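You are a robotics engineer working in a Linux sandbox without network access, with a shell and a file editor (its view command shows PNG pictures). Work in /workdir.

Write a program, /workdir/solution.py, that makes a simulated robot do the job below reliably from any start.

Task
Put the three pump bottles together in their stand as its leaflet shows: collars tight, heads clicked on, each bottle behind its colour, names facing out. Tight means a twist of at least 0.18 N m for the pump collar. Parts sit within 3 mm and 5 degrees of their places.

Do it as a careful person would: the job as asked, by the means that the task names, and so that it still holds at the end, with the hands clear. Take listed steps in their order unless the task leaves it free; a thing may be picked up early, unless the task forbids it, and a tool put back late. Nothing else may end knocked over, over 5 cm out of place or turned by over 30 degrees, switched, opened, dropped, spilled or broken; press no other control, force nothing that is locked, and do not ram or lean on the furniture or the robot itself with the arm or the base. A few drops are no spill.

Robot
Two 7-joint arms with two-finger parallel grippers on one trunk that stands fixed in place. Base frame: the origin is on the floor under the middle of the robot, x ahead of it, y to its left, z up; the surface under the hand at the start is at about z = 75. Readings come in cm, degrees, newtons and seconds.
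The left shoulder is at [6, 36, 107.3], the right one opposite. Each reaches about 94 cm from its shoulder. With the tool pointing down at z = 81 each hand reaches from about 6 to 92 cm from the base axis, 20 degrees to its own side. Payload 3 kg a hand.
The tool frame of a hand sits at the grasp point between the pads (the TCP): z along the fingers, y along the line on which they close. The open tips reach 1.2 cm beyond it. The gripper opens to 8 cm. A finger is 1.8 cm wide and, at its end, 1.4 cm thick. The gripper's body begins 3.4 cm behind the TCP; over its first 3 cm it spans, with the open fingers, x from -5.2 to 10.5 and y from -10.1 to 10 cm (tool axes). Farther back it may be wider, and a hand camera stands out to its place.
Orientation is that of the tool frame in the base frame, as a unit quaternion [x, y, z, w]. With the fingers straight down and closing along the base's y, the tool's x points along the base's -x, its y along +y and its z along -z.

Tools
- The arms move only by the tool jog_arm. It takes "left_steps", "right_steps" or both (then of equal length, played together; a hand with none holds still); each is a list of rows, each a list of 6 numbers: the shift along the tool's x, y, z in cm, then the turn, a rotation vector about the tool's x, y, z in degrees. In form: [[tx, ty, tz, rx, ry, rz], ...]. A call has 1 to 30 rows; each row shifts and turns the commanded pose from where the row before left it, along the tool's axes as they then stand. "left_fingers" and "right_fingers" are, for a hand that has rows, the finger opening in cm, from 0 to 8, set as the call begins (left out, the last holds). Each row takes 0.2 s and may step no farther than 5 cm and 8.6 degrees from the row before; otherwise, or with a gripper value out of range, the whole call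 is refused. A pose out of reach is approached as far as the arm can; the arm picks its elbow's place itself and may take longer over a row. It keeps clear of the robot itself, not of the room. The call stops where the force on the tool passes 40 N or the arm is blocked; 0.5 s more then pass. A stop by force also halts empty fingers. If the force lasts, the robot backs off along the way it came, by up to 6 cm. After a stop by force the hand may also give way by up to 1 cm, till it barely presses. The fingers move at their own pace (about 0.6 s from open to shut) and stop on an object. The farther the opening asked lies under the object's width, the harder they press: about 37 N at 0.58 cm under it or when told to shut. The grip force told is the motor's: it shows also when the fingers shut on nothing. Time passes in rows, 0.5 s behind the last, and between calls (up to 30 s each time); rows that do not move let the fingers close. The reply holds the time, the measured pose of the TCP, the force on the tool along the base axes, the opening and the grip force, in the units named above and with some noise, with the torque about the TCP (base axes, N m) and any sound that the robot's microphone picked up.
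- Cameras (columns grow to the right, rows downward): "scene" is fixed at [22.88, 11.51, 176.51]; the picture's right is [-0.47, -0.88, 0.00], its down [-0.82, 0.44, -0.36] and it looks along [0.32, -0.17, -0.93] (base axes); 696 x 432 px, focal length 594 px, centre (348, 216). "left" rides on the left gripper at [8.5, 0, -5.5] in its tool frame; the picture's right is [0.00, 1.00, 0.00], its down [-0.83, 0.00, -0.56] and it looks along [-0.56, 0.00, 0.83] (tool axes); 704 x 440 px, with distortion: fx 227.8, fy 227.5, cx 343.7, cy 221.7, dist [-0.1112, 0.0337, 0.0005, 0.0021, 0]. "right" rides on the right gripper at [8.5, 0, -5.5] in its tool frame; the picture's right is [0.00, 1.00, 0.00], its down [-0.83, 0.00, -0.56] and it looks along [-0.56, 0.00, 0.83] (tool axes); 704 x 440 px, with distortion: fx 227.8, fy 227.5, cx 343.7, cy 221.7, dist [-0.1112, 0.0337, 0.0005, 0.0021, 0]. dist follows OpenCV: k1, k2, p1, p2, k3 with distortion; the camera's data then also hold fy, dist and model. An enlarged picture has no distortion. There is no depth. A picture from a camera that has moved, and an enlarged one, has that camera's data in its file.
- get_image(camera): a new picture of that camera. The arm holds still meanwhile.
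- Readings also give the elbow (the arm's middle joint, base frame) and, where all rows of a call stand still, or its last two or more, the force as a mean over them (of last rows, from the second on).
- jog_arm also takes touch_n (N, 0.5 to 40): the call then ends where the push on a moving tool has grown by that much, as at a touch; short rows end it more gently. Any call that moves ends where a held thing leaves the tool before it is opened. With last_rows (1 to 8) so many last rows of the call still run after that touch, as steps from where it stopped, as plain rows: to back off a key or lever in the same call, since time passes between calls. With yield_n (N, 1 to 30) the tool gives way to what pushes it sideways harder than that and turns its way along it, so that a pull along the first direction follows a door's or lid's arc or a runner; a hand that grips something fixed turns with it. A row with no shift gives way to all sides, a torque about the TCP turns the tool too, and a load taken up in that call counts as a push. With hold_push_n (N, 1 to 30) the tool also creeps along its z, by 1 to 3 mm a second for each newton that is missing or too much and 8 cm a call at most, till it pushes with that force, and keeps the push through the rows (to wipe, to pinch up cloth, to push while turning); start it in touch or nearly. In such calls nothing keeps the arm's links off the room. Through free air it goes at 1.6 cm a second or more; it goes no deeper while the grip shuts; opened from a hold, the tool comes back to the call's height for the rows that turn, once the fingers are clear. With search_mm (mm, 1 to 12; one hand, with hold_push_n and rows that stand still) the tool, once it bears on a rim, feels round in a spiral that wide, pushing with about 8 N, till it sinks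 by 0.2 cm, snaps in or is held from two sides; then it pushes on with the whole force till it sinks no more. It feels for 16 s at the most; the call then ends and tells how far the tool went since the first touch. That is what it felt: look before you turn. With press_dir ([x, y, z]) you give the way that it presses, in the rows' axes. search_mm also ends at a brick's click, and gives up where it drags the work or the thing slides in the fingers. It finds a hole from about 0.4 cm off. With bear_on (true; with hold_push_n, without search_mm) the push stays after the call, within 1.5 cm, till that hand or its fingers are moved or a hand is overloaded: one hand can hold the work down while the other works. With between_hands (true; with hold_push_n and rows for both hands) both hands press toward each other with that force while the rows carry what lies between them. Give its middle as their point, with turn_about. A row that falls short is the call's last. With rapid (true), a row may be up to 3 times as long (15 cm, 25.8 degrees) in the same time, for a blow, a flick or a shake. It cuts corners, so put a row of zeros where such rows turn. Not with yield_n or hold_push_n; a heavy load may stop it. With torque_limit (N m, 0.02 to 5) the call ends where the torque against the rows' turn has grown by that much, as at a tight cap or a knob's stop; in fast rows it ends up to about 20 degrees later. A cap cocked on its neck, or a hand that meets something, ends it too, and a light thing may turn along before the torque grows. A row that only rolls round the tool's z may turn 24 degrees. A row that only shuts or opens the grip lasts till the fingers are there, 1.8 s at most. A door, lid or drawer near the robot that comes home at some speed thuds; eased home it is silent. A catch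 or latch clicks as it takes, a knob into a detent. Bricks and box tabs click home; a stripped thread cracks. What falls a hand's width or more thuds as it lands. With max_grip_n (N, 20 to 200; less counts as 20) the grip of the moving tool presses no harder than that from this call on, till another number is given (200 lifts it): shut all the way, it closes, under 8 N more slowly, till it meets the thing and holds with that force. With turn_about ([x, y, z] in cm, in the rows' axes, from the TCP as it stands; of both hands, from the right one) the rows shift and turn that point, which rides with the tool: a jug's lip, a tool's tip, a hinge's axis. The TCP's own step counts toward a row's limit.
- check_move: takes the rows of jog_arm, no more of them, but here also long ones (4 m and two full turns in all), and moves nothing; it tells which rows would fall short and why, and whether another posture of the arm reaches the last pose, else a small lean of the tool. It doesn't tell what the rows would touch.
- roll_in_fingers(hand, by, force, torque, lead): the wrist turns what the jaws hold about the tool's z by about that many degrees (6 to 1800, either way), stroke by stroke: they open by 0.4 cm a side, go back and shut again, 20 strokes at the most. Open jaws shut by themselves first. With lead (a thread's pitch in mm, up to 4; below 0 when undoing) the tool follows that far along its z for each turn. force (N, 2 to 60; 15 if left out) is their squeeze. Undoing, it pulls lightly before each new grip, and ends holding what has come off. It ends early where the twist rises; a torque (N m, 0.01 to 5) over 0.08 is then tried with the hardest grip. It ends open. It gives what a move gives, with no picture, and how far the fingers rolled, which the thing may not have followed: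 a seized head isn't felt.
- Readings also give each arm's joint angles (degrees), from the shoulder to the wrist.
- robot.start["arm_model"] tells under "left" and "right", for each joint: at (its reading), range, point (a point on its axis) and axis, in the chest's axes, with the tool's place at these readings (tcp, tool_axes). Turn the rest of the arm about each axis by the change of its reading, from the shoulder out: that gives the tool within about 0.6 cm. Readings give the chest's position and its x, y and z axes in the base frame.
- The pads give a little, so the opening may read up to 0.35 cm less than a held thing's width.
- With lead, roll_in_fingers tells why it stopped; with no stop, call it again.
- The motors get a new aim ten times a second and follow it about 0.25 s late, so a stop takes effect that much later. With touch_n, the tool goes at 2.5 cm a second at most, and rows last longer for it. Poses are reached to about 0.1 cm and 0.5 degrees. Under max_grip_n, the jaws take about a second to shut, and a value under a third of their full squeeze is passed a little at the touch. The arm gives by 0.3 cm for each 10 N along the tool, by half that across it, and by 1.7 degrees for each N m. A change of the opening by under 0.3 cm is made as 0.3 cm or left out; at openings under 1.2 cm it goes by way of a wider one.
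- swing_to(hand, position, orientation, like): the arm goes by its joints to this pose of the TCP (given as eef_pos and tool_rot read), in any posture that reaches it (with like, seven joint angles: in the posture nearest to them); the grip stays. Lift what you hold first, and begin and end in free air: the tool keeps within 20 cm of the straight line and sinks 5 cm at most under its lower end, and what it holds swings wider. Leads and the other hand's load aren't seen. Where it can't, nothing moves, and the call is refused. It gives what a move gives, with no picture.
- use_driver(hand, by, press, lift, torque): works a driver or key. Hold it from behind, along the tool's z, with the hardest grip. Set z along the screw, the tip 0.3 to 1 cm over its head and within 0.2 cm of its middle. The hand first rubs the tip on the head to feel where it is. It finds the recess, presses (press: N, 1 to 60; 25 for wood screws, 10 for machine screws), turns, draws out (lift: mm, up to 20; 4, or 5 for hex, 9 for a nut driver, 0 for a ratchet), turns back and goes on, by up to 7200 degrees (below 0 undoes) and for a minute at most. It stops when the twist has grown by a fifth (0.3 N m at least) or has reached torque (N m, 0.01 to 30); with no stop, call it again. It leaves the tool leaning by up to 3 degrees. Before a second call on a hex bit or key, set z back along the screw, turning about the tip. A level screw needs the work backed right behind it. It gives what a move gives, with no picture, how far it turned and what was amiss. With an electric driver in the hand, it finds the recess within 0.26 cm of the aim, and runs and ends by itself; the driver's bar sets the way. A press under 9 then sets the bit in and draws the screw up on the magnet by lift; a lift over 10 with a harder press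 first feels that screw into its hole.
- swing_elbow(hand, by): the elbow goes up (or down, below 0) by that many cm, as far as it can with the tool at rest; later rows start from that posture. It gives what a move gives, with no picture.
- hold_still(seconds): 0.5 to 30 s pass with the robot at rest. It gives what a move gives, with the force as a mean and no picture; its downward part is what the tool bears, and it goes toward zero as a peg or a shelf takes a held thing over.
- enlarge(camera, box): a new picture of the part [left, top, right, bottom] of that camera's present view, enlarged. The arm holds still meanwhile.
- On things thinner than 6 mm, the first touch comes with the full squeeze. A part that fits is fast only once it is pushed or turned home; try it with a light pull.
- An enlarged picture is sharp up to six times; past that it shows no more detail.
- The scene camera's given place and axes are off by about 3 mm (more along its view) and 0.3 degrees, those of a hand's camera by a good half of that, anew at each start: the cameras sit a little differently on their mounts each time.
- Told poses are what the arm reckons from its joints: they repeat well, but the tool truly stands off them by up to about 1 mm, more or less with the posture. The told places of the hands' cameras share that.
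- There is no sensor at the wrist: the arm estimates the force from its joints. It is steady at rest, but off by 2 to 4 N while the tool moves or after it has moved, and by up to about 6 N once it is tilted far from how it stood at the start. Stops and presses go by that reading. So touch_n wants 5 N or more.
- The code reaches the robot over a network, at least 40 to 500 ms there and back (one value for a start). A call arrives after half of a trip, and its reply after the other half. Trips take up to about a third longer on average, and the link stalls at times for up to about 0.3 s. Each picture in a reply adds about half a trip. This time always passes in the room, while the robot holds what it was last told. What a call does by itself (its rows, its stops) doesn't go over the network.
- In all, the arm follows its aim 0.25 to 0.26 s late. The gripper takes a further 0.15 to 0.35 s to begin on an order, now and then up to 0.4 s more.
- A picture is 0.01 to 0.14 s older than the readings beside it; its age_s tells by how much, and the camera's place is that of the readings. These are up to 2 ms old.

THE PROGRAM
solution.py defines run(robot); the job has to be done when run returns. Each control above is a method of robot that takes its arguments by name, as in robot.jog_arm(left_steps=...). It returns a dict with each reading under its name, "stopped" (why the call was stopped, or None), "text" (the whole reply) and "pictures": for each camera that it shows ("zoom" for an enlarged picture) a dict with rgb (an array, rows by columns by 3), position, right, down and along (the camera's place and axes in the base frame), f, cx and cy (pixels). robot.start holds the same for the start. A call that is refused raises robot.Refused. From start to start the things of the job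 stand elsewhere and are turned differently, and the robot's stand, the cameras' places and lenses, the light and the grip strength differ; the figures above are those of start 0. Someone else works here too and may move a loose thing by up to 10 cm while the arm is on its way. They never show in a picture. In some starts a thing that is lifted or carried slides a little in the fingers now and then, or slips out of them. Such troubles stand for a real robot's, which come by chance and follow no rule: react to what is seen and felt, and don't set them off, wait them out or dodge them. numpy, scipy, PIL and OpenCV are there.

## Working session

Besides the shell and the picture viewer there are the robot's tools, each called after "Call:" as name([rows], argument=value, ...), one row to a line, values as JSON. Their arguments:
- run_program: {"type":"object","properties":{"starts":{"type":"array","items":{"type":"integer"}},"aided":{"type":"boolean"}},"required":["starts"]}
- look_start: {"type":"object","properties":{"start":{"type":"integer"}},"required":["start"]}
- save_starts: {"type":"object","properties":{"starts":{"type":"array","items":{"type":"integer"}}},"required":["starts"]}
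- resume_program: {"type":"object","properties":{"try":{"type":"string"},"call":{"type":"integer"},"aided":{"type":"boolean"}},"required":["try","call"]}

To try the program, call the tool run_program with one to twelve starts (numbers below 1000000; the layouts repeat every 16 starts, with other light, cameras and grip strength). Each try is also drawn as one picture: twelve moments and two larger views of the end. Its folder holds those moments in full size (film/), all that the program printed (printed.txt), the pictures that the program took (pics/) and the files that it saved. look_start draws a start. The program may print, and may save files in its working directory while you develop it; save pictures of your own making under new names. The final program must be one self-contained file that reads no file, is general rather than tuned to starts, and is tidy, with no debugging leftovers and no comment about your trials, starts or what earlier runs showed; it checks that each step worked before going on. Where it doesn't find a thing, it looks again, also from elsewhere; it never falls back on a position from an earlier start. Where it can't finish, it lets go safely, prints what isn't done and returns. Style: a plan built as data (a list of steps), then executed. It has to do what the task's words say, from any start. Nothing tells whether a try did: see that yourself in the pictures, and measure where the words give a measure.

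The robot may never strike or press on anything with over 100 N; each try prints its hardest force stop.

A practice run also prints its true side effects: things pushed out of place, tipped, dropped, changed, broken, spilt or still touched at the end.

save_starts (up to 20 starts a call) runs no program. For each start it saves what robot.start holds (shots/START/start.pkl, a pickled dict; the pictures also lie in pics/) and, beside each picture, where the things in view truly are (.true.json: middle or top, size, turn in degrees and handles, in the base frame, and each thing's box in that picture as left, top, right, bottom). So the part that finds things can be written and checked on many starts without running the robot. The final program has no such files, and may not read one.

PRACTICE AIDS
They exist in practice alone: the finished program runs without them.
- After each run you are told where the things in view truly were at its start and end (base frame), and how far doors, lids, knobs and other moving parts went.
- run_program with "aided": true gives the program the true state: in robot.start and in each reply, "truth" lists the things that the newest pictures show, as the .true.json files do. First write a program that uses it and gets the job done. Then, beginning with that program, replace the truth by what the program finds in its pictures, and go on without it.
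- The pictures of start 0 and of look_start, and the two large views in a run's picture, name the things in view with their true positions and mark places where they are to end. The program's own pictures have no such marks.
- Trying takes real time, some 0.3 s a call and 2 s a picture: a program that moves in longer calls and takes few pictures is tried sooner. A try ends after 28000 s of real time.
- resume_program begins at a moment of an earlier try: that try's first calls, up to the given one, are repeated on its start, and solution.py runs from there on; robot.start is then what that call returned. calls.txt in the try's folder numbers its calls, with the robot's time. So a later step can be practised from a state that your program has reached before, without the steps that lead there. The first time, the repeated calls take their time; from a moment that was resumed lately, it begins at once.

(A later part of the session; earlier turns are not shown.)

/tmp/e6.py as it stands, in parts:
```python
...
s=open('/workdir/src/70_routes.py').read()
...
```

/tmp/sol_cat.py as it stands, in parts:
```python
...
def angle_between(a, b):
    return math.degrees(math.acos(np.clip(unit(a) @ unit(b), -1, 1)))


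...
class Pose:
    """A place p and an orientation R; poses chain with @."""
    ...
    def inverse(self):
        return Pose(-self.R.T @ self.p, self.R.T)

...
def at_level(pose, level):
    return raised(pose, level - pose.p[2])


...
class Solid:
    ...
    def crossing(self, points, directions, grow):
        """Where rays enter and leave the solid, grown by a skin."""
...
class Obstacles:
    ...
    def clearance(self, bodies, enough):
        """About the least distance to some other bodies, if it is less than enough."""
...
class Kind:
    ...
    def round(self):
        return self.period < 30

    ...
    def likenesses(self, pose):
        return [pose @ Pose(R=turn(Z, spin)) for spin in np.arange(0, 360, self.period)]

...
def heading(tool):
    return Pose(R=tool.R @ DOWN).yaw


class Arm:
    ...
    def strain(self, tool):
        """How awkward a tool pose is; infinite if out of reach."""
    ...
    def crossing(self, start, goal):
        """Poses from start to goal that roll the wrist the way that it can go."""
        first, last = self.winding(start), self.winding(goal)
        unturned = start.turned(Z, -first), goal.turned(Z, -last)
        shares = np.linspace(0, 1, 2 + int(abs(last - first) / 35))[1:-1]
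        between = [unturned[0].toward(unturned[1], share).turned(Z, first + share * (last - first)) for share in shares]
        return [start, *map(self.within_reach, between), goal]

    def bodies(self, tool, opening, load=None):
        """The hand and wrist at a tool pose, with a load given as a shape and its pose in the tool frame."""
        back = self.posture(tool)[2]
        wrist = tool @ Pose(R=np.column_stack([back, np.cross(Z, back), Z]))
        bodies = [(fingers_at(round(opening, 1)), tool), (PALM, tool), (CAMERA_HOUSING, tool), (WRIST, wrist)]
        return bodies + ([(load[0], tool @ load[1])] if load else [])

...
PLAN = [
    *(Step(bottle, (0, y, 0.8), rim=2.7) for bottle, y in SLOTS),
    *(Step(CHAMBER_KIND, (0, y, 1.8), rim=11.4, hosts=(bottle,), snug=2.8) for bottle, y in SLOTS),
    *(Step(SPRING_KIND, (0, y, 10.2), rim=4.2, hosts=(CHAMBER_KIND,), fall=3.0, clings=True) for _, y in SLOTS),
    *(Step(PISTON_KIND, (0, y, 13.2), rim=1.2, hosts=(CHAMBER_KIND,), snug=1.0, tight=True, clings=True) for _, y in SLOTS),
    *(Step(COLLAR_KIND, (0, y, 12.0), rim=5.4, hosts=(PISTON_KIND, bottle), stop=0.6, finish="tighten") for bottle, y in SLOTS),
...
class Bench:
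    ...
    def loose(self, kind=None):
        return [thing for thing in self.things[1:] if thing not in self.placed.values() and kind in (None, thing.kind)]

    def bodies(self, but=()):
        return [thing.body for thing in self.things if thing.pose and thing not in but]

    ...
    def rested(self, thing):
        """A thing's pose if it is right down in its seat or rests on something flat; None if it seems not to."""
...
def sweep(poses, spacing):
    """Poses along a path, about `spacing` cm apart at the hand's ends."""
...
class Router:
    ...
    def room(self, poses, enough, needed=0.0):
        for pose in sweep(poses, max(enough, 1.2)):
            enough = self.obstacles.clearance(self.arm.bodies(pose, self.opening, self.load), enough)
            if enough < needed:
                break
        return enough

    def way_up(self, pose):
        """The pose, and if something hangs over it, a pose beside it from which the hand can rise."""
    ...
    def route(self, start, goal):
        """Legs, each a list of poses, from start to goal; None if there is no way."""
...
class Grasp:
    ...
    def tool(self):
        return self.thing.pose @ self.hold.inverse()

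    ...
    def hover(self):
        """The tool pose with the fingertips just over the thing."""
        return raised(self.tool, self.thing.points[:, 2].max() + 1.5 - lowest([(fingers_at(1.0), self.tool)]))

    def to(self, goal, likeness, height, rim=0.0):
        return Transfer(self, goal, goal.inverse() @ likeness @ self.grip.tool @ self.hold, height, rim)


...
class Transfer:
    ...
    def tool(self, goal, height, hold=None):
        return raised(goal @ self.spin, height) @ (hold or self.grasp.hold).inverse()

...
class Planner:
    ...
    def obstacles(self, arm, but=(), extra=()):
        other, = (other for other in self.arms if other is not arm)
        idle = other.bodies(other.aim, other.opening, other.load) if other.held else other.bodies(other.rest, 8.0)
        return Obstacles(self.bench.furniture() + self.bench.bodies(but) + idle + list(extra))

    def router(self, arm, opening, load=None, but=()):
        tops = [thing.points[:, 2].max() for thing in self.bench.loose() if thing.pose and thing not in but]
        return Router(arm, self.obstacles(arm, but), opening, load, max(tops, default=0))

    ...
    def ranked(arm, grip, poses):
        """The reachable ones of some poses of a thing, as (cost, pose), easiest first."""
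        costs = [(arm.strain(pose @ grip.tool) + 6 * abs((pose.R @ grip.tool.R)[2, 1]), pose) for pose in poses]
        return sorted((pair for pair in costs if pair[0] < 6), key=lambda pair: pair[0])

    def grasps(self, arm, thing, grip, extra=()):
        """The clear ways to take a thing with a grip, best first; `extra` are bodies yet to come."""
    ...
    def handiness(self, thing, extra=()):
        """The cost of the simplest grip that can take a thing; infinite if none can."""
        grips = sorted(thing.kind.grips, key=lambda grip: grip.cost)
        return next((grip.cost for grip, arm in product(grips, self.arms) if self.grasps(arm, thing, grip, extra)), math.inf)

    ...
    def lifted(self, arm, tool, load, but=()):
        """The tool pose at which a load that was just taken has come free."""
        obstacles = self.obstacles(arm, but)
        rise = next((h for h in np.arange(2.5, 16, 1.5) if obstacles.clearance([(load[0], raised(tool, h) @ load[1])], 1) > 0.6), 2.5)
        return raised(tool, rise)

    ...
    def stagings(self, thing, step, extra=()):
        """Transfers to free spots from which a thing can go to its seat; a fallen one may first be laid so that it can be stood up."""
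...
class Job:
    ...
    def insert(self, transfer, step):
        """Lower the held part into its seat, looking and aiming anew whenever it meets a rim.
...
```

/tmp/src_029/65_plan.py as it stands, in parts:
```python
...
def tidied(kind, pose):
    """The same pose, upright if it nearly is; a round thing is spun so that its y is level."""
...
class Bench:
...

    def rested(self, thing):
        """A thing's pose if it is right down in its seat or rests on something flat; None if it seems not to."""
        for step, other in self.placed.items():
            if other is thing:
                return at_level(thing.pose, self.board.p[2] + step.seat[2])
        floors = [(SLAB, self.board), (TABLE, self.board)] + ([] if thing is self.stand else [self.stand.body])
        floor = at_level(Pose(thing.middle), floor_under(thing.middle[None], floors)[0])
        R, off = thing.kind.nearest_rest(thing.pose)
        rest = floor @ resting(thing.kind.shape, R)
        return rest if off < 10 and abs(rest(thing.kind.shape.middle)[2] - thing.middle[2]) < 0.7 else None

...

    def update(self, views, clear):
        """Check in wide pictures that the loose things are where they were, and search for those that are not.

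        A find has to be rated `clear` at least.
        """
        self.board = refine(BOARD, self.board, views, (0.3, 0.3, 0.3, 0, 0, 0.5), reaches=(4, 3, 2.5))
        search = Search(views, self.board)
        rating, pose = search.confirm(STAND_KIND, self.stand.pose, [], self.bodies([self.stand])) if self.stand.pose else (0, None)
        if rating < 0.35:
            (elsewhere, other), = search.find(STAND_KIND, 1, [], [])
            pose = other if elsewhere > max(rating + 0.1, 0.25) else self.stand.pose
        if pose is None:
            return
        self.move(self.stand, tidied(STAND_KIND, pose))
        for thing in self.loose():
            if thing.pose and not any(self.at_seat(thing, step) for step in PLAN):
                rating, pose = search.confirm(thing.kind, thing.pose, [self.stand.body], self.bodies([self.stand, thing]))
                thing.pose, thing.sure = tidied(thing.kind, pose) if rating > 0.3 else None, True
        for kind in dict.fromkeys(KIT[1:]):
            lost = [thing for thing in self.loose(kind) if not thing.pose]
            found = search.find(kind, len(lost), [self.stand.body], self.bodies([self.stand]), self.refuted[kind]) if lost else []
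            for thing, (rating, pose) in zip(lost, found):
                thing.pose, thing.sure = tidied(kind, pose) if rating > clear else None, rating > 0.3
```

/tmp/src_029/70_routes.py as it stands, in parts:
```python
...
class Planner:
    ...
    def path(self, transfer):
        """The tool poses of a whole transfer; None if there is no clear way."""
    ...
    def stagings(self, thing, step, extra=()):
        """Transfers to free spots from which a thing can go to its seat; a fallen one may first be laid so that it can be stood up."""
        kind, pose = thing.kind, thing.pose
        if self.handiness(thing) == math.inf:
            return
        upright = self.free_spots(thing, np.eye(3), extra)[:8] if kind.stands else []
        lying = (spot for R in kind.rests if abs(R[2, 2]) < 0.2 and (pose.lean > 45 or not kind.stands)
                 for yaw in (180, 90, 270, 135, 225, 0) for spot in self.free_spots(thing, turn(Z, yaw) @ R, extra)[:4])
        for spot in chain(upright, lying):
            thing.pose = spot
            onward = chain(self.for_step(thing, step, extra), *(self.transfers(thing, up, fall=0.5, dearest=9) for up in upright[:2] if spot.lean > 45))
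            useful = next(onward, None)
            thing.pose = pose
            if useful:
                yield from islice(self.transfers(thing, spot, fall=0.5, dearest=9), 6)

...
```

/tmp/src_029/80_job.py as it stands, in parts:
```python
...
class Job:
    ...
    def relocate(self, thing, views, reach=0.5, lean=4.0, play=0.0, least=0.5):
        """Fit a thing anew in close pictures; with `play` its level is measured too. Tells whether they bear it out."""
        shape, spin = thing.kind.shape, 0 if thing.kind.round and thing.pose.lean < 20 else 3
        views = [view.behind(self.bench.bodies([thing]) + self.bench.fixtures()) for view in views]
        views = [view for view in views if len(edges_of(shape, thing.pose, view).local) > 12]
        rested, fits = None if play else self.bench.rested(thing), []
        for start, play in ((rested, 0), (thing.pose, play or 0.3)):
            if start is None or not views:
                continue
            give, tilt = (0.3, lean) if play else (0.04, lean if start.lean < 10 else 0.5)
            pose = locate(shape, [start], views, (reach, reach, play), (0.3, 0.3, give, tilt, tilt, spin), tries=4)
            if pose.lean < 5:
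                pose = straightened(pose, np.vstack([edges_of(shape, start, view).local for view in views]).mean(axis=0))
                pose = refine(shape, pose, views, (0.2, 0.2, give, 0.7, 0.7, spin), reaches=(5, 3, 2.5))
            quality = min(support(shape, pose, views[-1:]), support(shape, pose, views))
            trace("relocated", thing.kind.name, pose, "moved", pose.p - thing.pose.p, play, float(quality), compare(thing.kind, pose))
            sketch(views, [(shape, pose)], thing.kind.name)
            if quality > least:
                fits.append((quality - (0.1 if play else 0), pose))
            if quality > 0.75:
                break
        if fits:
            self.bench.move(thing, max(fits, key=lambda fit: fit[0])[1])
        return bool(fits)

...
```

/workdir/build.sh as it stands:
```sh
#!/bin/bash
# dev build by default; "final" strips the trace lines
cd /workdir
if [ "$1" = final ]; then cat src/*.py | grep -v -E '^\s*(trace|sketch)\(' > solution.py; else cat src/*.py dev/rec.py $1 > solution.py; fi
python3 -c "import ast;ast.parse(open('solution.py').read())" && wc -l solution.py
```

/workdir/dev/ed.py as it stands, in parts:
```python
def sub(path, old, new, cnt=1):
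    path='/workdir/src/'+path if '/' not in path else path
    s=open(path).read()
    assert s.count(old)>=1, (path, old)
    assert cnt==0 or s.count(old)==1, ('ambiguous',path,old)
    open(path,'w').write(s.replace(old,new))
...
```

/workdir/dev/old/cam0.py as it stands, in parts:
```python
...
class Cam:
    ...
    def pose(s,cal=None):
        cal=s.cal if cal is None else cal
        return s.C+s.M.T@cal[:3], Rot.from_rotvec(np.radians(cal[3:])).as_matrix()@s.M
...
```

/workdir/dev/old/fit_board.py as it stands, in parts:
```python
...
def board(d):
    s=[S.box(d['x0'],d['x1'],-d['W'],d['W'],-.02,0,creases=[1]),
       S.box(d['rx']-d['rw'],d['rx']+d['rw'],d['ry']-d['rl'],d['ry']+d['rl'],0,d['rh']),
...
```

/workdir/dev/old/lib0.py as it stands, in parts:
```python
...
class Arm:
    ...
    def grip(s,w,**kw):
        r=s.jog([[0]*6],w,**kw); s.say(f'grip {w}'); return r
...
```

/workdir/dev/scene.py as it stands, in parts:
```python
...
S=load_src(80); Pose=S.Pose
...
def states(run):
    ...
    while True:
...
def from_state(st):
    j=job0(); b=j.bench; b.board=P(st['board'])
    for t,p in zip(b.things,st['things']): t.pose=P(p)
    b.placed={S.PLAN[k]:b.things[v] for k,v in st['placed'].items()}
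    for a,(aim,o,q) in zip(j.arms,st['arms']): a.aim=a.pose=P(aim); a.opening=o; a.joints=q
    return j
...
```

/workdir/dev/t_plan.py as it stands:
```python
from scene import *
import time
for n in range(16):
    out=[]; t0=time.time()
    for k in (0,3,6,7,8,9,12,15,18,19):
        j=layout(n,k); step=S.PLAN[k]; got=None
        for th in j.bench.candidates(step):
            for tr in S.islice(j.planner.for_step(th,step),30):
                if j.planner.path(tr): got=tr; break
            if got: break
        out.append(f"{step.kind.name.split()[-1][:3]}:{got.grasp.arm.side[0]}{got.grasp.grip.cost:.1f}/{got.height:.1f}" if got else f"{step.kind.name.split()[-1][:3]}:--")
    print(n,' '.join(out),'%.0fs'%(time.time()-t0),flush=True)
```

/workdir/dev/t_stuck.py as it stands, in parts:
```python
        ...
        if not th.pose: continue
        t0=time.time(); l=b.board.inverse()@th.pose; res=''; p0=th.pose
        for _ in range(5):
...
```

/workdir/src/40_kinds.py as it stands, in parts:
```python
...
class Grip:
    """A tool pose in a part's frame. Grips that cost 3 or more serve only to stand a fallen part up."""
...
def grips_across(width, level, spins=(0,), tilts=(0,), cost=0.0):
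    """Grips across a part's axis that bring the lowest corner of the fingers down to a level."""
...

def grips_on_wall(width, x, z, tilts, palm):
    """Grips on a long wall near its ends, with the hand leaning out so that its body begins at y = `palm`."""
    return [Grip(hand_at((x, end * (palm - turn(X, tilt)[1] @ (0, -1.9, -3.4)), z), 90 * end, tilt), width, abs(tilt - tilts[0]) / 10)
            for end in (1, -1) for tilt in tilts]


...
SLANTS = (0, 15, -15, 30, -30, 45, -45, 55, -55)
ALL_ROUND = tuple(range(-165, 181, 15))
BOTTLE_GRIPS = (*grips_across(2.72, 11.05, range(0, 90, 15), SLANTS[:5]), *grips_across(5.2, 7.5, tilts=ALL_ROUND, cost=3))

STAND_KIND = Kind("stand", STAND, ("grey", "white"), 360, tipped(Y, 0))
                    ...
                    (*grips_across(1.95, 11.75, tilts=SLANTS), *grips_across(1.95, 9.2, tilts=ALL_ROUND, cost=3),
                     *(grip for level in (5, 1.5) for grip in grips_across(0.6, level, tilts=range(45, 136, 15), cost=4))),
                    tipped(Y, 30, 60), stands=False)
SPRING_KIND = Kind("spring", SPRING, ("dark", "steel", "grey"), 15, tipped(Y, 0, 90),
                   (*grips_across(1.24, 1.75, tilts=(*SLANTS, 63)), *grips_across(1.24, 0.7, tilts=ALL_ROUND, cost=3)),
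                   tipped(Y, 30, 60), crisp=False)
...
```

```bash
cd /workdir && cat > dev/t_s2.py <<'E'
from scene import *
st=[s for s in states('029_start101') if s['n']<=119][-1]; step=S.PLAN[st['tag'][1]]
j=from_state(st); b=j.bench; pl=j.planner
for a in j.arms: a.aim=a.pose=a.rest; a.opening=8.0
th=[t for t in b.loose(step.kind) if t.pose][1]
print(b.board.inverse()@th.pose, pl.handiness(th))
for tr in S.islice(pl.stagings(th,step),8):
    g=tr.grasp; arm=g.arm; load=th.kind.shape,g.hold; lifted=pl.lifted(arm,g.tool,load,[th])
    print(arm.side,g.grip.cost,tr.goal,bool(pl.router(arm,g.opening).route(arm.aim,g.hover)),bool(pl.router(arm,g.grip.width,load,[th]).route(lifted,tr.tool(tr.goal,3))),arm.strain(g.hover),arm.strain(lifted))
for arm in j.arms:
    for g in th.kind.grips:
        gs=pl.grasps(arm,th,g)
        if gs: print(arm.side,g.cost,g.width,[round(x.cost,1) for x in gs])
E
./py dev/t_s2.py
```

```text
Traceback (most recent call last):
  File "/workdir/dev/t_s2.py", line 5, in <module>
    th=[t for t in b.loose(step.kind) if t.pose][1]
       ~~~~~~~~~~~~~~~~~~~~~~~~~~~~~~~~~~~~~~~~~^^^
IndexError: list index out of range
```

```bash
cd /workdir && sed -i "s/if s\['n'\]<=119\]/if s['n']<=119 and all(t is not None for t,k in zip(s['things'],S.KIT) if k is S.CHAMBER_KIND)]/" dev/t_s2.py && ./py dev/t_s2.py
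```

```text
<sol.Pose object at 0x7fa9b50c7410> 7.6
right 7.6 <sol.Pose object at 0x7fa9b5113cb0> False True 0.6289310975534771 0.63589890298811
right 7.6 <sol.Pose object at 0x7fa9b5113cb0> False True 0.6289310975534771 0.63589890298811
right 7.6 <sol.Pose object at 0x7fa9b5113cb0> False True 1.1650035686677407 1.0336508697806885
right 7.6 <sol.Pose object at 0x7fa9b5113cb0> False True 1.1650035686677407 1.0336508697806885
right 7.75 <sol.Pose object at 0x7fa9b5113cb0> False True 0.6287785568272414 0.635948891946439
right 7.75 <sol.Pose object at 0x7fa9b5113cb0> False True 0.6287785568272414 0.635948891946439
right 7.75 <sol.Pose object at 0x7fa9b50e1bb0> False True 0.6287785568272414 0.635948891946439
right 7.75 <sol.Pose object at 0x7fa9b50e1bb0> False True 1.1667530113710152 1.033328415312908
right 7.6 0.6 [np.float64(2.6), np.float64(2.9)]
right 7.75 0.6 [np.float64(2.3), np.float64(2.9)]
right 8.1 0.6 [np.float64(6.0)]
right 8.25 0.6 [np.float64(5.9)]
```

```bash
cd /workdir && awk '/STEP click on the head \(left/{f=1} f&&/ press /{print} /STEP click on the head \(middle/{exit}' runs/028_start112/log.txt | cut -c1-120; awk '/STEP put in the piston \(left/{f=1} f&&/ press /{print} /STEP put in the piston \(middle/{exit}' runs/028_start112/log.txt | cut -c1-120 | tail -6; grep -n "relocated spring" runs/029_start98/log.txt | tail -8 | cut -c1-220
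```

```text
[884 p144 1142s] press [63.65 -1.63 95.51] [-0.7 -0.2  2.6] False
[885 p144 1144s] press [63.65 -1.65 95.46] [-0.7  0.   4.2] False
[886 p144 1145s] press [63.65 -1.64 95.44] [-0.8  0.   5.2] False
[887 p144 1146s] press [63.67 -1.6  95.36] [-0.3 -1.1  6.6] False
[888 p144 1147s] press [63.64 -1.59 95.28] [ 0.2 -1.   6.8] False
[889 p144 1148s] press [63.6  -1.63 95.27] [ 1.1 -0.4  8.2] False
[890 p144 1150s] press [63.63 -1.61 95.2 ] [-0.2 -0.3  8.6] False
[891 p144 1151s] press [63.62 -1.62 95.18] [-0.4  0.4 10. ] False
[892 p144 1152s] press [63.62 -1.62 95.15] [-0.7  0.  11.9] False
[893 p144 1153s] press [63.61 -1.61 95.11] [-1.2 -0.1 13.1] False
[894 p144 1154s] press [63.64 -1.6  95.08] [-0.8 -0.4 14.3] False
[895 p144 1155s] press [63.67 -1.59 95.02] [-1.5 -0.6 15.9] False
[896 p144 1156s] press [63.63 -1.62 95.01] [ 0.1  0.1 16.2] False
[897 p144 1158s] press [63.62 -1.63 94.98] [ 0.2  0.5 17.4] False
[898 p144 1159s] press [63.63 -1.64 94.94] [ 0.6  0.1 19.3] False
[899 p144 1160s] press [63.6  -1.66 94.7 ] [ 0.4  0.4 17.7] False
[900 p144 1161s] press [63.64 -1.63 94.58] [-1.  -0.8 18.1] True
[477 p93 519s] press [63.51 -1.62 93.32] [ 0.3 -1.4  6.6] False
[478 p93 520s] press [63.51 -1.64 93.15] [ 0.1 -1.   6.1] False
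[479 p93 521s] press [63.54 -1.6  93.03] [-0.1 -2.6  7.6] False
[480 p93 523s] press [63.55 -1.61 93.03] [-0.3 -1.9  9.3] False
[481 p93 524s] press [63.56 -1.61 93.02] [-1.1 -2.2 12.6] False
[482 p93 525s] press [63.58 -1.6  93.02] [-1.5 -2.6 14.3] False
182:[278 p98 541s] relocated spring <[40.02 35.08 76.2 ] yaw -0.0 lean 0.3> moved [-0.08  0.01 -0.01] 0 0.94 [vs truth [-0.08 -0.03 -0.  ] yaw 35 tilt 0]
214:[336 p116 652s] relocated spring <[52.14 34.55 76.18] yaw 0.0 lean 0.7> moved [-0.08 -0.06 -0.03] 0 0.98 [vs truth [-0.08 -0.05 -0.02] yaw 218 tilt 0]
228:[364 p120 696s] relocated spring <[41.35 16.54 76.16] yaw 0.0 lean 0.5> moved [-0.03 -0.11  0.11] 0 0.97 [vs truth [-0.06 -0.06 -0.04] yaw 78 tilt 0]
261:[420 p138 806s] relocated spring <[40.52 16.8  76.13] yaw -0.0 lean 0.2> moved [ 0.07 -0.04 -0.11] 0 0.94 [vs truth [ 0.01 -0.1  -0.07] yaw 79 tilt 0]
276:[454 p142 872s] relocated spring <[40.61 39.53 75.6 ] yaw -83.6 lean 90.1> moved [-0.1   0.25 -0.16] 0 0.76 [vs truth [-0.02 -0.06 -0.  ] yaw 97 tilt 90]
309:[510 p160 981s] relocated spring <[39.97 38.94 75.25] yaw -80.3 lean 68.0> moved [ 0.06  0.05 -0.21] 0.30 0.72 [vs truth [-0.03 -0.04  0.21] yaw 99 tilt 90]
336:[554 p178 1072s] relocated spring <[39.97 38.94 75.28] yaw -81.2 lean 67.3> moved [ 0.07 -0.03 -0.2 ] 0.30 0.72 [vs truth [-0.03 -0.03  0.26] yaw 99 tilt 90]
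363:[598 p196 1157s] relocated spring <[39.98 38.93 75.21] yaw -84.0 lean 66.7> moved [-0.03  0.07 -0.43] 0.30 0.71 [vs truth [-0.03 -0.03  0.2 ] yaw 99 tilt 90]
```

```bash
cd /workdir && python3 - <<'E'
import sys; sys.path.insert(0,'dev')
from ed import *
sub('src/65_plan.py','rest if off < 10 and','rest if off < 35 and')
sub('src/40_kinds.py','''def grips_on_wall(''','''def grips_on_ends(length, cost):
    """Grips on the two ends of a thin rod."""
    return [Grip(Pose((-0.85, aside, length / 2), np.column_stack([end * Y, end * Z, X])), length, cost + abs(aside))
            for end in (1, -1) for aside in (0, 0.5, -0.5)]


def grips_on_wall(''')
sub('src/40_kinds.py','''*grips_across(1.24, 0.7, tilts=ALL_ROUND, cost=3)),''','''*grips_across(1.24, 0.7, tilts=ALL_ROUND, cost=3),
                    *grips_on_ends(3.0, cost=10)),''')
E
grep -n "dearest=9" src/*.py | cut -c1-60; sed -i 's/dearest=9/dearest=math.inf/g' src/70_routes.py; time ./py dev/t_stuck.py 101:460 96:511 2>&1 | cut -c1-330
```

```text
src/70_routes.py:224:            onward = chain(self.for_ste
src/70_routes.py:228:                yield from islice(self.
101:460 spring foot [-18.9   7.2  -0.8] axis [ 0.85  0.52 -0.  ] X 3s [(-0.16, ('fing', 'SLAB'), 'r', 6.8), (-0.16, ('fing', 'SLAB'), 'r', 6.8), (-0.24, ('fing', 'TABLE'), 'r', 6.6), (-0.24, ('fing', 'TABLE'), 'r', 6.6)]
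96:511 spring foot [-16.8  27.6  -0.7] axis [ 0.   -1.    0.04] X 2s [(-0.29, ('fing', 'SLAB'), 'r', 10.5), (-0.37, ('fing', 'TABLE'), 'r', 10), (-0.42, ('fing', 'SLAB'), 'r', 10.5), (-0.44, ('fing', 'SLAB'), 'l', 2.9)]
real	0m11.281s
user	0m11.228s
sys	0m0.044s
```

```bash
cd /workdir && cat > dev/t_s2.py <<'E'
from scene import *
for run,n in(('96',511),('101',460)):
    st=[s for s in states('029_start'+run) if s['n']<=n and all(t is not None for t,k in zip(s['things'],S.KIT) if k is S.SPRING_KIND)][-1]; step=S.PLAN[st['tag'][1]]
    j=from_state(st); b=j.bench; pl=j.planner
    for a in j.arms: a.aim=a.pose=a.rest; a.opening=8.0
    th=[t for t in b.loose(step.kind) if t.pose][0]
    print(b.board.p, th.middle, th.pose.lean, pl.handiness(th), b.rested(th)(th.kind.shape.middle))
    th.pose=b.rested(th); print(pl.handiness(th))
    for arm in j.arms:
      for g in th.kind.grips[-6:]:
        o=pl.obstacles(arm)
        print(arm.side,g.cost,[(round(c,1),round(S.angle_between((p@g.tool).R[:,2],-S.Z)),round(o.clearance(arm.bodies(p@g.tool,3.6),1),2)) for c,p in pl.ranked(arm,g,th.kind.likenesses(th.pose))[:5]])
E
./py dev/t_s2.py | sed 's/np.float64//g'
```

```text
[55.323 -8.951 76.278] [38.51  17.168 75.623] 87.97885039843744 inf [38.51  17.168 75.698]
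10.5
left 10 [((1.1), 15, (-0.25)), ((1.2), 30, (-0.47)), ((1.2), 45, (-0.46)), ((1.2), 60, (-0.55)), ((1.5), 15, (-0.18))]
left 10.5 [((1.1), 15, (-0.68)), ((1.2), 30, (-0.56)), ((1.2), 45, (-0.13)), ((1.2), 60, (-0.7)), ((1.5), 15, (-0.6))]
left 10.5 [((1.1), 15, (-0.93)), ((1.2), 30, (-1.07)), ((1.2), 45, (-0.23)), ((1.2), 60, (-0.05)), ((1.5), 15, (-0.13))]
left 10 [((0.0), 60, (-0.55)), ((0.0), 45, (-0.46)), ((0.0), 30, (-0.47)), ((0.0), 15, (-0.25)), ((0.8), 0, (-0.1))]
left 10.5 [((0.0), 60, (-0.7)), ((0.0), 45, (-0.13)), ((0.0), 30, (-0.56)), ((0.0), 15, (-0.68)), ((0.8), 0, (-0.57))]
left 10.5 [((0.0), 60, (-0.05)), ((0.0), 45, (-0.23)), ((0.0), 30, (-0.82)), ((0.0), 15, (-0.09)), ((0.9), 0, (0.11))]
right 10 [((1.0), 45, (-0.12)), ((1.0), 30, (-0.18)), ((1.0), 15, (-0.18)), ((1.0), 0, (-0.1)), ((1.0), 15, (-0.25))]
right 10.5 [((1.0), 45, (-0.23)), ((1.0), 30, (-0.39)), ((1.0), 15, (-0.6)), ((1.0), 0, (-0.57)), ((1.0), 15, (-0.68))]
right 10.5 [((1.0), 45, (-0.65)), ((1.0), 30, (-0.43)), ((1.0), 15, (-0.13)), ((1.0), 0, (0.11)), ((1.0), 15, (-0.93))]
right 10 [((0.3), 15, (-0.25)), ((0.3), 30, (-0.47)), ((0.3), 45, (-0.46)), ((0.4), 0, (-0.1)), ((0.7), 15, (-0.18))]
right 10.5 [((0.3), 15, (-0.68)), ((0.3), 30, (-0.56)), ((0.3), 45, (-0.13)), ((0.4), 0, (-0.57)), ((0.7), 15, (-0.6))]
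right 10.5 [((0.3), 15, (-0.09)), ((0.3), 30, (-0.82)), ((0.3), 45, (-0.23)), ((0.4), 0, (0.11)), ((0.7), 15, (-0.13))]
[50.434  0.96  76.282] [32.782  8.966 75.503] 90.1302131962323 inf [32.782  8.966 75.702]
inf
left 10 [((0.2), 15, (-0.6)), ((0.2), 30, (-0.54)), ((0.2), 45, (-0.57)), ((0.2), 60, (-0.59)), ((1.1), 0, (-0.36))]
left 10.5 [((0.2), 15, (-0.5)), ((0.2), 30, (-0.59)), ((0.2), 45, (-0.56)), ((0.2), 60, (-0.51)), ((1.1), 0, (-0.36))]
left 10.5 [((0.2), 15, (-0.55)), ((0.2), 30, (-0.56)), ((0.2), 45, (-0.58)), ((0.2), 60, (-0.6)), ((1.0), 0, (-0.36))]
left 10 [((1.4), 45, (-0.57)), ((1.4), 60, (-0.59)), ((1.4), 30, (-0.53)), ((1.5), 15, (-0.6))]
left 10.5 [((1.4), 45, (-0.49)), ((1.4), 60, (-0.52)), ((1.4), 30, (-0.59)), ((1.5), 15, (-0.47))]
left 10.5 [((1.4), 45, (-0.58)), ((1.4), 60, (-0.6)), ((1.4), 30, (-0.56)), ((1.5), 15, (-0.56))]
right 10 [((0.5), 45, (-0.57)), ((0.7), 30, (-0.54)), ((0.8), 60, (-0.59)), ((1.4), 15, (-0.6))]
right 10.5 [((0.5), 45, (-0.56)), ((0.7), 30, (-0.59)), ((0.8), 60, (-0.51)), ((1.4), 15, (-0.5))]
right 10.5 [((0.5), 45, (-0.58)), ((0.7), 30, (-0.56)), ((0.8), 60, (-0.6)), ((1.4), 15, (-0.55))]
right 10 [((0.6), 30, (-0.53)), ((0.7), 0, (-0.36)), ((0.7), 15, (-0.6)), ((0.7), 30, (-0.55)), ((0.7), 45, (-0.55))]
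right 10.5 [((0.7), 30, (-0.59)), ((0.7), 0, (-0.36)), ((0.7), 15, (-0.54)), ((0.7), 30, (-0.47)), ((0.7), 45, (-0.58))]
right 10.5 [((0.6), 30, (-0.56)), ((0.7), 15, (-0.6)), ((0.7), 0, (-0.36)), ((0.7), 30, (-0.59)), ((0.7), 45, (-0.57))]
```

```bash
cd /workdir && python3 - <<'E'
import sys; sys.path.insert(0,'dev')
from ed import *
sub('src/40_kinds.py','''                     *(grip for level in (5, 1.5) for grip in grips_across(0.6, level, tilts=range(45, 136, 15), cost=4))),''','''                     *grips_across(0.6, 5.0, tilts=SIDEWAYS, cost=4), *grips_across(0.6, 1.5, tilts=SIDEWAYS, cost=4)),''')
sub('src/40_kinds.py','''                    *grips_on_ends(3.0, cost=10)),''','''                    *grips_across(1.24, 1.6, tilts=SIDEWAYS, cost=5), *grips_across(1.24, -0.4, tilts=SIDEWAYS, cost=5),
                    *grips_on_ends(3.0, cost=10)),''')
sub('src/40_kinds.py','''ALL_ROUND = tuple(range(-165, 181, 15))
''','''ALL_ROUND = tuple(range(-165, 181, 15))
SIDEWAYS = (60, 75, 90, 105, -75, -90, -105)
''')
sub('src/65_plan.py','''    def rested(self, thing):
        """A thing's pose if it is right down in its seat or rests on something flat; None if it seems not to."""''','''    def rested(self, thing, within):
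        """A thing's pose if it is right down in its seat or rests on something flat; None if it is so many degrees off that."""''')
sub('src/65_plan.py','rest if off < 35 and','rest if off < within and')
sub('src/80_job.py','self.bench.rested(thing), []','self.bench.rested(thing, 35), []')
sub('src/65_plan.py','''                thing.pose, thing.sure = tidied(thing.kind, pose) if rating > 0.3 else None, True
''','''                self.note(thing, pose if rating > 0.3 else None, sure=True)
''')
sub('src/65_plan.py','''                thing.pose, thing.sure = tidied(kind, pose) if rating > clear else None, rating > 0.3
''','''                self.note(thing, pose if rating > clear else None, sure=rating > 0.3)
''')
sub('src/65_plan.py','''    def update(self, views, clear):''','''    def note(self, thing, pose, sure):
        """Note where a search has found a loose thing, or that it has not."""
        thing.pose, thing.sure = pose and tidied(thing.kind, pose), sure
        if pose and pose.lean > 5:
            thing.pose = self.rested(thing, 10) or thing.pose

    def update(self, views, clear):''')
E
grep -n "rested(" dev/*.py | cut -c1-120
sed -i 's/t0=time.time(); l=b.board/b.note(th,th.pose,True); t0=time.time(); l=b.board/' dev/t_stuck.py; time ./py dev/t_stuck.py 101:460 96:511 101:119 105:197 98:165 2>&1 | cut -c1-330
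```

```text
dev/t_s2.py:7:    print(b.board.p, th.middle, th.pose.lean, pl.handiness(th), b.rested(th)(th.kind.shape.middle))
dev/t_s2.py:8:    th.pose=b.rested(th); print(pl.handiness(th))
101:460 spring foot [-18.9   7.2  -0.6] axis [0.85 0.52 0.  ] l8.1D 28s 
96:511 spring foot [-16.8  27.6  -0.6] axis [ 0. -1. -0.] l10.5D 25s 
101:119 chamber foot [ 14.3 -17.9   0.6] axis [ 0.36 -0.93 -0.03] X 2s [(-0.3, ('fing', 'BACKDROP'), 'r', 6.8), (-0.3, ('fing', 'BACKDROP'), 'r', 6.8), (-0.3, ('fing', 'BACKDROP'), 'r', 6.6), (-0.3, ('fing', 'BACKDROP'), 'r', 6.6)]
101:119 chamber foot [  8.2 -37.   -0.1] axis [ 0.82 -0.56  0.07] X 13s [(0.38, ('fing', 'SLAB'), 'r', 7.8), (0.23, ('fing', 'SLAB'), 'r', 7.6), (0.2, ('palm', 'BACKDROP'), 'r', 7.8), (0.2, ('fing', 'SLAB'), 'r', 8.2)]
105:197 chamber foot [ 13.7 -18.    0.3] axis [ 0.18 -0.98  0.09] D 0s 
98:165 chamber foot [ 15.4 -26.    0.3] axis [-0.01  1.    0.09] l7.8D 5s 
real	1m20.048s
user	1m19.967s
sys	0m0.059s
```

```bash
cd /workdir && cat > dev/t_s2.py <<'E'
from scene import *
st=[s for s in states('029_start101') if s['n']<=119 and all(t is not None for t,k in zip(s['things'],S.KIT) if k is S.CHAMBER_KIND)][-1]; step=S.PLAN[st['tag'][1]]
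j=from_state(st); b=j.bench; pl=j.planner
for a in j.arms: a.aim=a.pose=a.rest; a.opening=8.0
th=[t for t in b.loose(step.kind) if t.pose][1]
tr=next(pl.stagings(th,step)); g=tr.grasp; arm=g.arm; r=pl.router(arm,g.opening)
print(arm.aim.p,g.hover.p,S.heading(g.hover),r.room([g.hover],1),[p.p for p in r.way_up(g.hover)],r.skyline)
for level in (90,100,110):
    across=arm.crossing(*(S.at_level(p,max(level,p.p[2])) for p in(arm.aim,g.hover)))
    print(level,[(p.p.round().tolist(),round(arm.strain(p),1),round(r.room([p],2.5),1)) for p in S.sweep(across,6)])
E
./py dev/t_s2.py | sed 's/np.float64//g' | cut -c1-900
```

```text
[ 42. -52. 110.] [ 63.348 -39.301  81.128] 145.41115840178472 1 [array([ 63.348, -39.301,  81.128])] 88.74183313778109
90 [([42.0, -52.0, 110.0], 0.0, (0.7)), ([43.0, -51.0, 109.0], 0.0, (1.2)), ([45.0, -50.0, 107.0], 0.1, (1.7)), ([46.0, -49.0, 106.0], 0.1, 2.5), ([48.0, -49.0, 105.0], 0.2, 2.5), ([49.0, -48.0, 103.0], 0.2, 2.5), ([51.0, -47.0, 102.0], 0.2, 2.5), ([52.0, -46.0, 101.0], 0.3, 2.5), ([53.0, -45.0, 99.0], 0.3, 2.5), ([55.0, -44.0, 98.0], 0.4, 2.5), ([56.0, -44.0, 97.0], 0.4, 2.5), ([58.0, -43.0, 95.0], 0.4, 2.5), ([59.0, -42.0, 94.0], 0.5, 2.5), ([61.0, -41.0, 93.0], 0.5, 2.5), ([62.0, -40.0, 91.0], 0.6, 2.5), ([63.0, -39.0, 90.0], 0.6, 2.5)]
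100 [([42.0, -52.0, 110.0], 0.0, (0.7)), ([44.0, -51.0, 109.0], 0.1, (1.5)), ([46.0, -49.0, 108.0], 0.1, 2.5), ([48.0, -48.0, 107.0], 0.2, 2.5), ([51.0, -47.0, 106.0], 0.2, 2.5), ([53.0, -46.0, 105.0], 0.3, 2.5), ([55.0, -44.0, 104.0], 0.4, 2.5), ([57.0, -43.0, 103.0], 0.4, 2.5), ([59.0, -42.0, 102.0], 0.5, 2.5), ([61.0, -41.0, 101.0], 0.5, 2.5), ([63.0, -39.0, 100.0], 0.7, 2.5)]
110 [([42.0, -52.0, 110.0], 0.0, (0.7)), ([44.0, -51.0, 110.0], 0.1, (1.5)), ([46.0, -49.0, 110.0], 0.1, 2.5), ([48.0, -48.0, 110.0], 0.2, 2.5), ([51.0, -47.0, 110.0], 0.2, 2.5), ([53.0, -46.0, 110.0], 0.3, 2.5), ([55.0, -44.0, 110.0], 0.4, 2.5), ([57.0, -43.0, 110.0], 0.4, 2.5), ([59.0, -42.0, 110.0], 0.5, 2.5), ([61.0, -41.0, 110.0], 0.5, 2.5), ([63.0, -39.0, 110.0], 0.7, 2.5)]
```

```bash
cd /workdir && sed -i "s/    j=job0(); b=j.bench; b.board=P(st\['board'\])/&\n    for a in j.arms: a.rest.p[1]=max(a.rest.p[1],b.board.p[1]-48)/" dev/scene.py && (./py dev/t_stuck.py 101:119 2>&1 | cut -c1-200 &  timeout 500 ./py dev/t_plan.py 2>&1 | cut -c1-200; wait)
```

```text
101:119 chamber foot [ 14.3 -17.9   0.6] axis [ 0.36 -0.93 -0.03] X 3s [(-0.3, ('fing', 'BACKDROP'), 'r', 6.8), (-0.3, ('fing', 'BACKDROP'), 'r', 6.8), (-0.3, ('fing', 'BACKDROP'), 'r', 6.6), (-0.3, (
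101:119 chamber foot [  8.2 -37.   -0.1] axis [ 0.82 -0.56  0.07] l7.6D 5s 
0 bot:l0.0/0.0 cha:r0.0/0.0 spr:r0.0/2.6 spr:r0.0/2.6 spr:r0.0/2.6 pis:r0.0/0.0 col:r0.0/0.0 hea:r0.0/0.0 tra:r0.0/0.0 str:l0.0/0.0 3s
1 bot:l0.5/0.0 cha:r0.0/0.0 spr:l0.0/2.6 spr:r0.5/2.6 spr:r0.5/2.6 pis:l0.0/0.0 col:r0.0/0.0 hea:r0.0/0.0 tra:r0.0/0.0 str:l0.0/0.0 3s
2 bot:l0.0/0.0 cha:r0.0/0.0 spr:l0.5/2.6 spr:l0.5/2.6 spr:l0.5/2.6 pis:l0.5/0.0 col:r0.0/0.0 hea:l0.0/0.0 tra:r0.0/0.0 str:l0.0/0.0 3s
3 bot:l0.0/0.0 cha:r0.0/0.0 spr:l0.0/2.6 spr:l0.0/2.6 spr:l0.0/2.6 pis:l0.0/0.0 col:r0.0/0.0 hea:l0.0/0.0 tra:r0.0/0.0 str:l0.0/0.0 3s
4 bot:l0.5/0.0 cha:r0.0/0.0 spr:l0.5/2.6 spr:r0.5/2.6 spr:r0.0/2.6 pis:l0.5/0.0 col:r0.0/0.0 hea:r0.0/0.0 tra:r0.0/0.0 str:l0.0/0.0 3s
5 bot:l0.0/0.0 cha:r0.0/0.0 spr:l0.5/2.6 spr:l0.5/2.6 spr:l0.5/2.6 pis:l0.0/0.0 col:r0.0/0.0 hea:l0.0/0.0 tra:l0.0/0.0 str:l0.0/0.0 3s
6 bot:l0.0/0.0 cha:r0.5/0.0 spr:l0.0/2.6 spr:l0.0/2.6 spr:l0.5/2.6 pis:l2.6/0.0 col:-- hea:l0.0/0.0 tra:r0.0/0.0 str:l0.0/0.0 2s
7 bot:l0.0/0.0 cha:r0.0/0.0 spr:l0.0/2.6 spr:l0.0/2.6 spr:l0.0/2.6 pis:l0.5/0.0 col:r0.0/0.0 hea:l0.0/0.0 tra:l0.0/0.0 str:l0.0/0.0 3s
8 bot:l0.0/0.0 cha:r0.0/0.0 spr:l0.0/2.6 spr:l0.0/2.6 spr:l0.5/2.6 pis:l0.0/0.0 col:r0.0/0.0 hea:r0.0/0.0 tra:r0.0/0.0 str:l0.0/0.0 3s
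9 bot:r0.0/0.0 cha:r0.0/0.0 spr:l0.0/2.6 spr:l0.0/2.6 spr:r0.0/2.6 pis:l0.0/0.0 col:r0.0/0.0 hea:r0.0/0.0 tra:r0.0/0.0 str:l0.0/0.0 3s
10 bot:l0.0/0.0 cha:r0.0/0.0 spr:r0.0/2.6 spr:r0.0/2.6 spr:r0.0/2.6 pis:r0.0/0.0 col:l0.0/0.0 hea:l0.0/0.0 tra:r0.0/0.0 str:l0.0/0.0 3s
11 bot:l0.0/0.0 cha:r0.0/0.0 spr:l0.5/2.6 spr:l0.5/2.6 spr:r0.0/2.6 pis:l0.0/0.0 col:l0.0/0.0 hea:l0.0/0.0 tra:l0.0/0.0 str:l0.0/0.0 3s
12 bot:l0.0/0.0 cha:r0.0/0.0 spr:r0.0/2.6 spr:r0.0/2.6 spr:-- pis:l0.5/0.0 col:r0.0/0.0 hea:l0.0/0.0 tra:r0.0/0.0 str:l0.0/0.0 5s
13 bot:l0.0/0.0 cha:r0.0/0.0 spr:r0.0/2.6 spr:r0.0/2.6 spr:r0.0/2.6 pis:l0.0/0.0 col:r0.0/0.0 hea:l0.0/0.0 tra:l0.0/0.0 str:l0.0/0.0 3s
14 bot:l0.0/0.0 cha:r0.0/0.0 spr:l0.0/2.6 spr:l0.0/2.6 spr:l0.0/2.6 pis:l0.0/0.0 col:r0.0/0.0 hea:l0.0/0.0 tra:r0.0/0.0 str:l0.0/0.0 3s
15 bot:l0.0/0.0 cha:r0.0/0.0 spr:l0.0/2.6 spr:l0.0/2.6 spr:r0.0/2.6 pis:l0.5/0.0 col:r0.0/0.0 hea:l0.0/0.0 tra:-- str:l0.0/0.0 3s
```

```bash
cd /workdir && ./build.sh
```

```text
2168 solution.py
```

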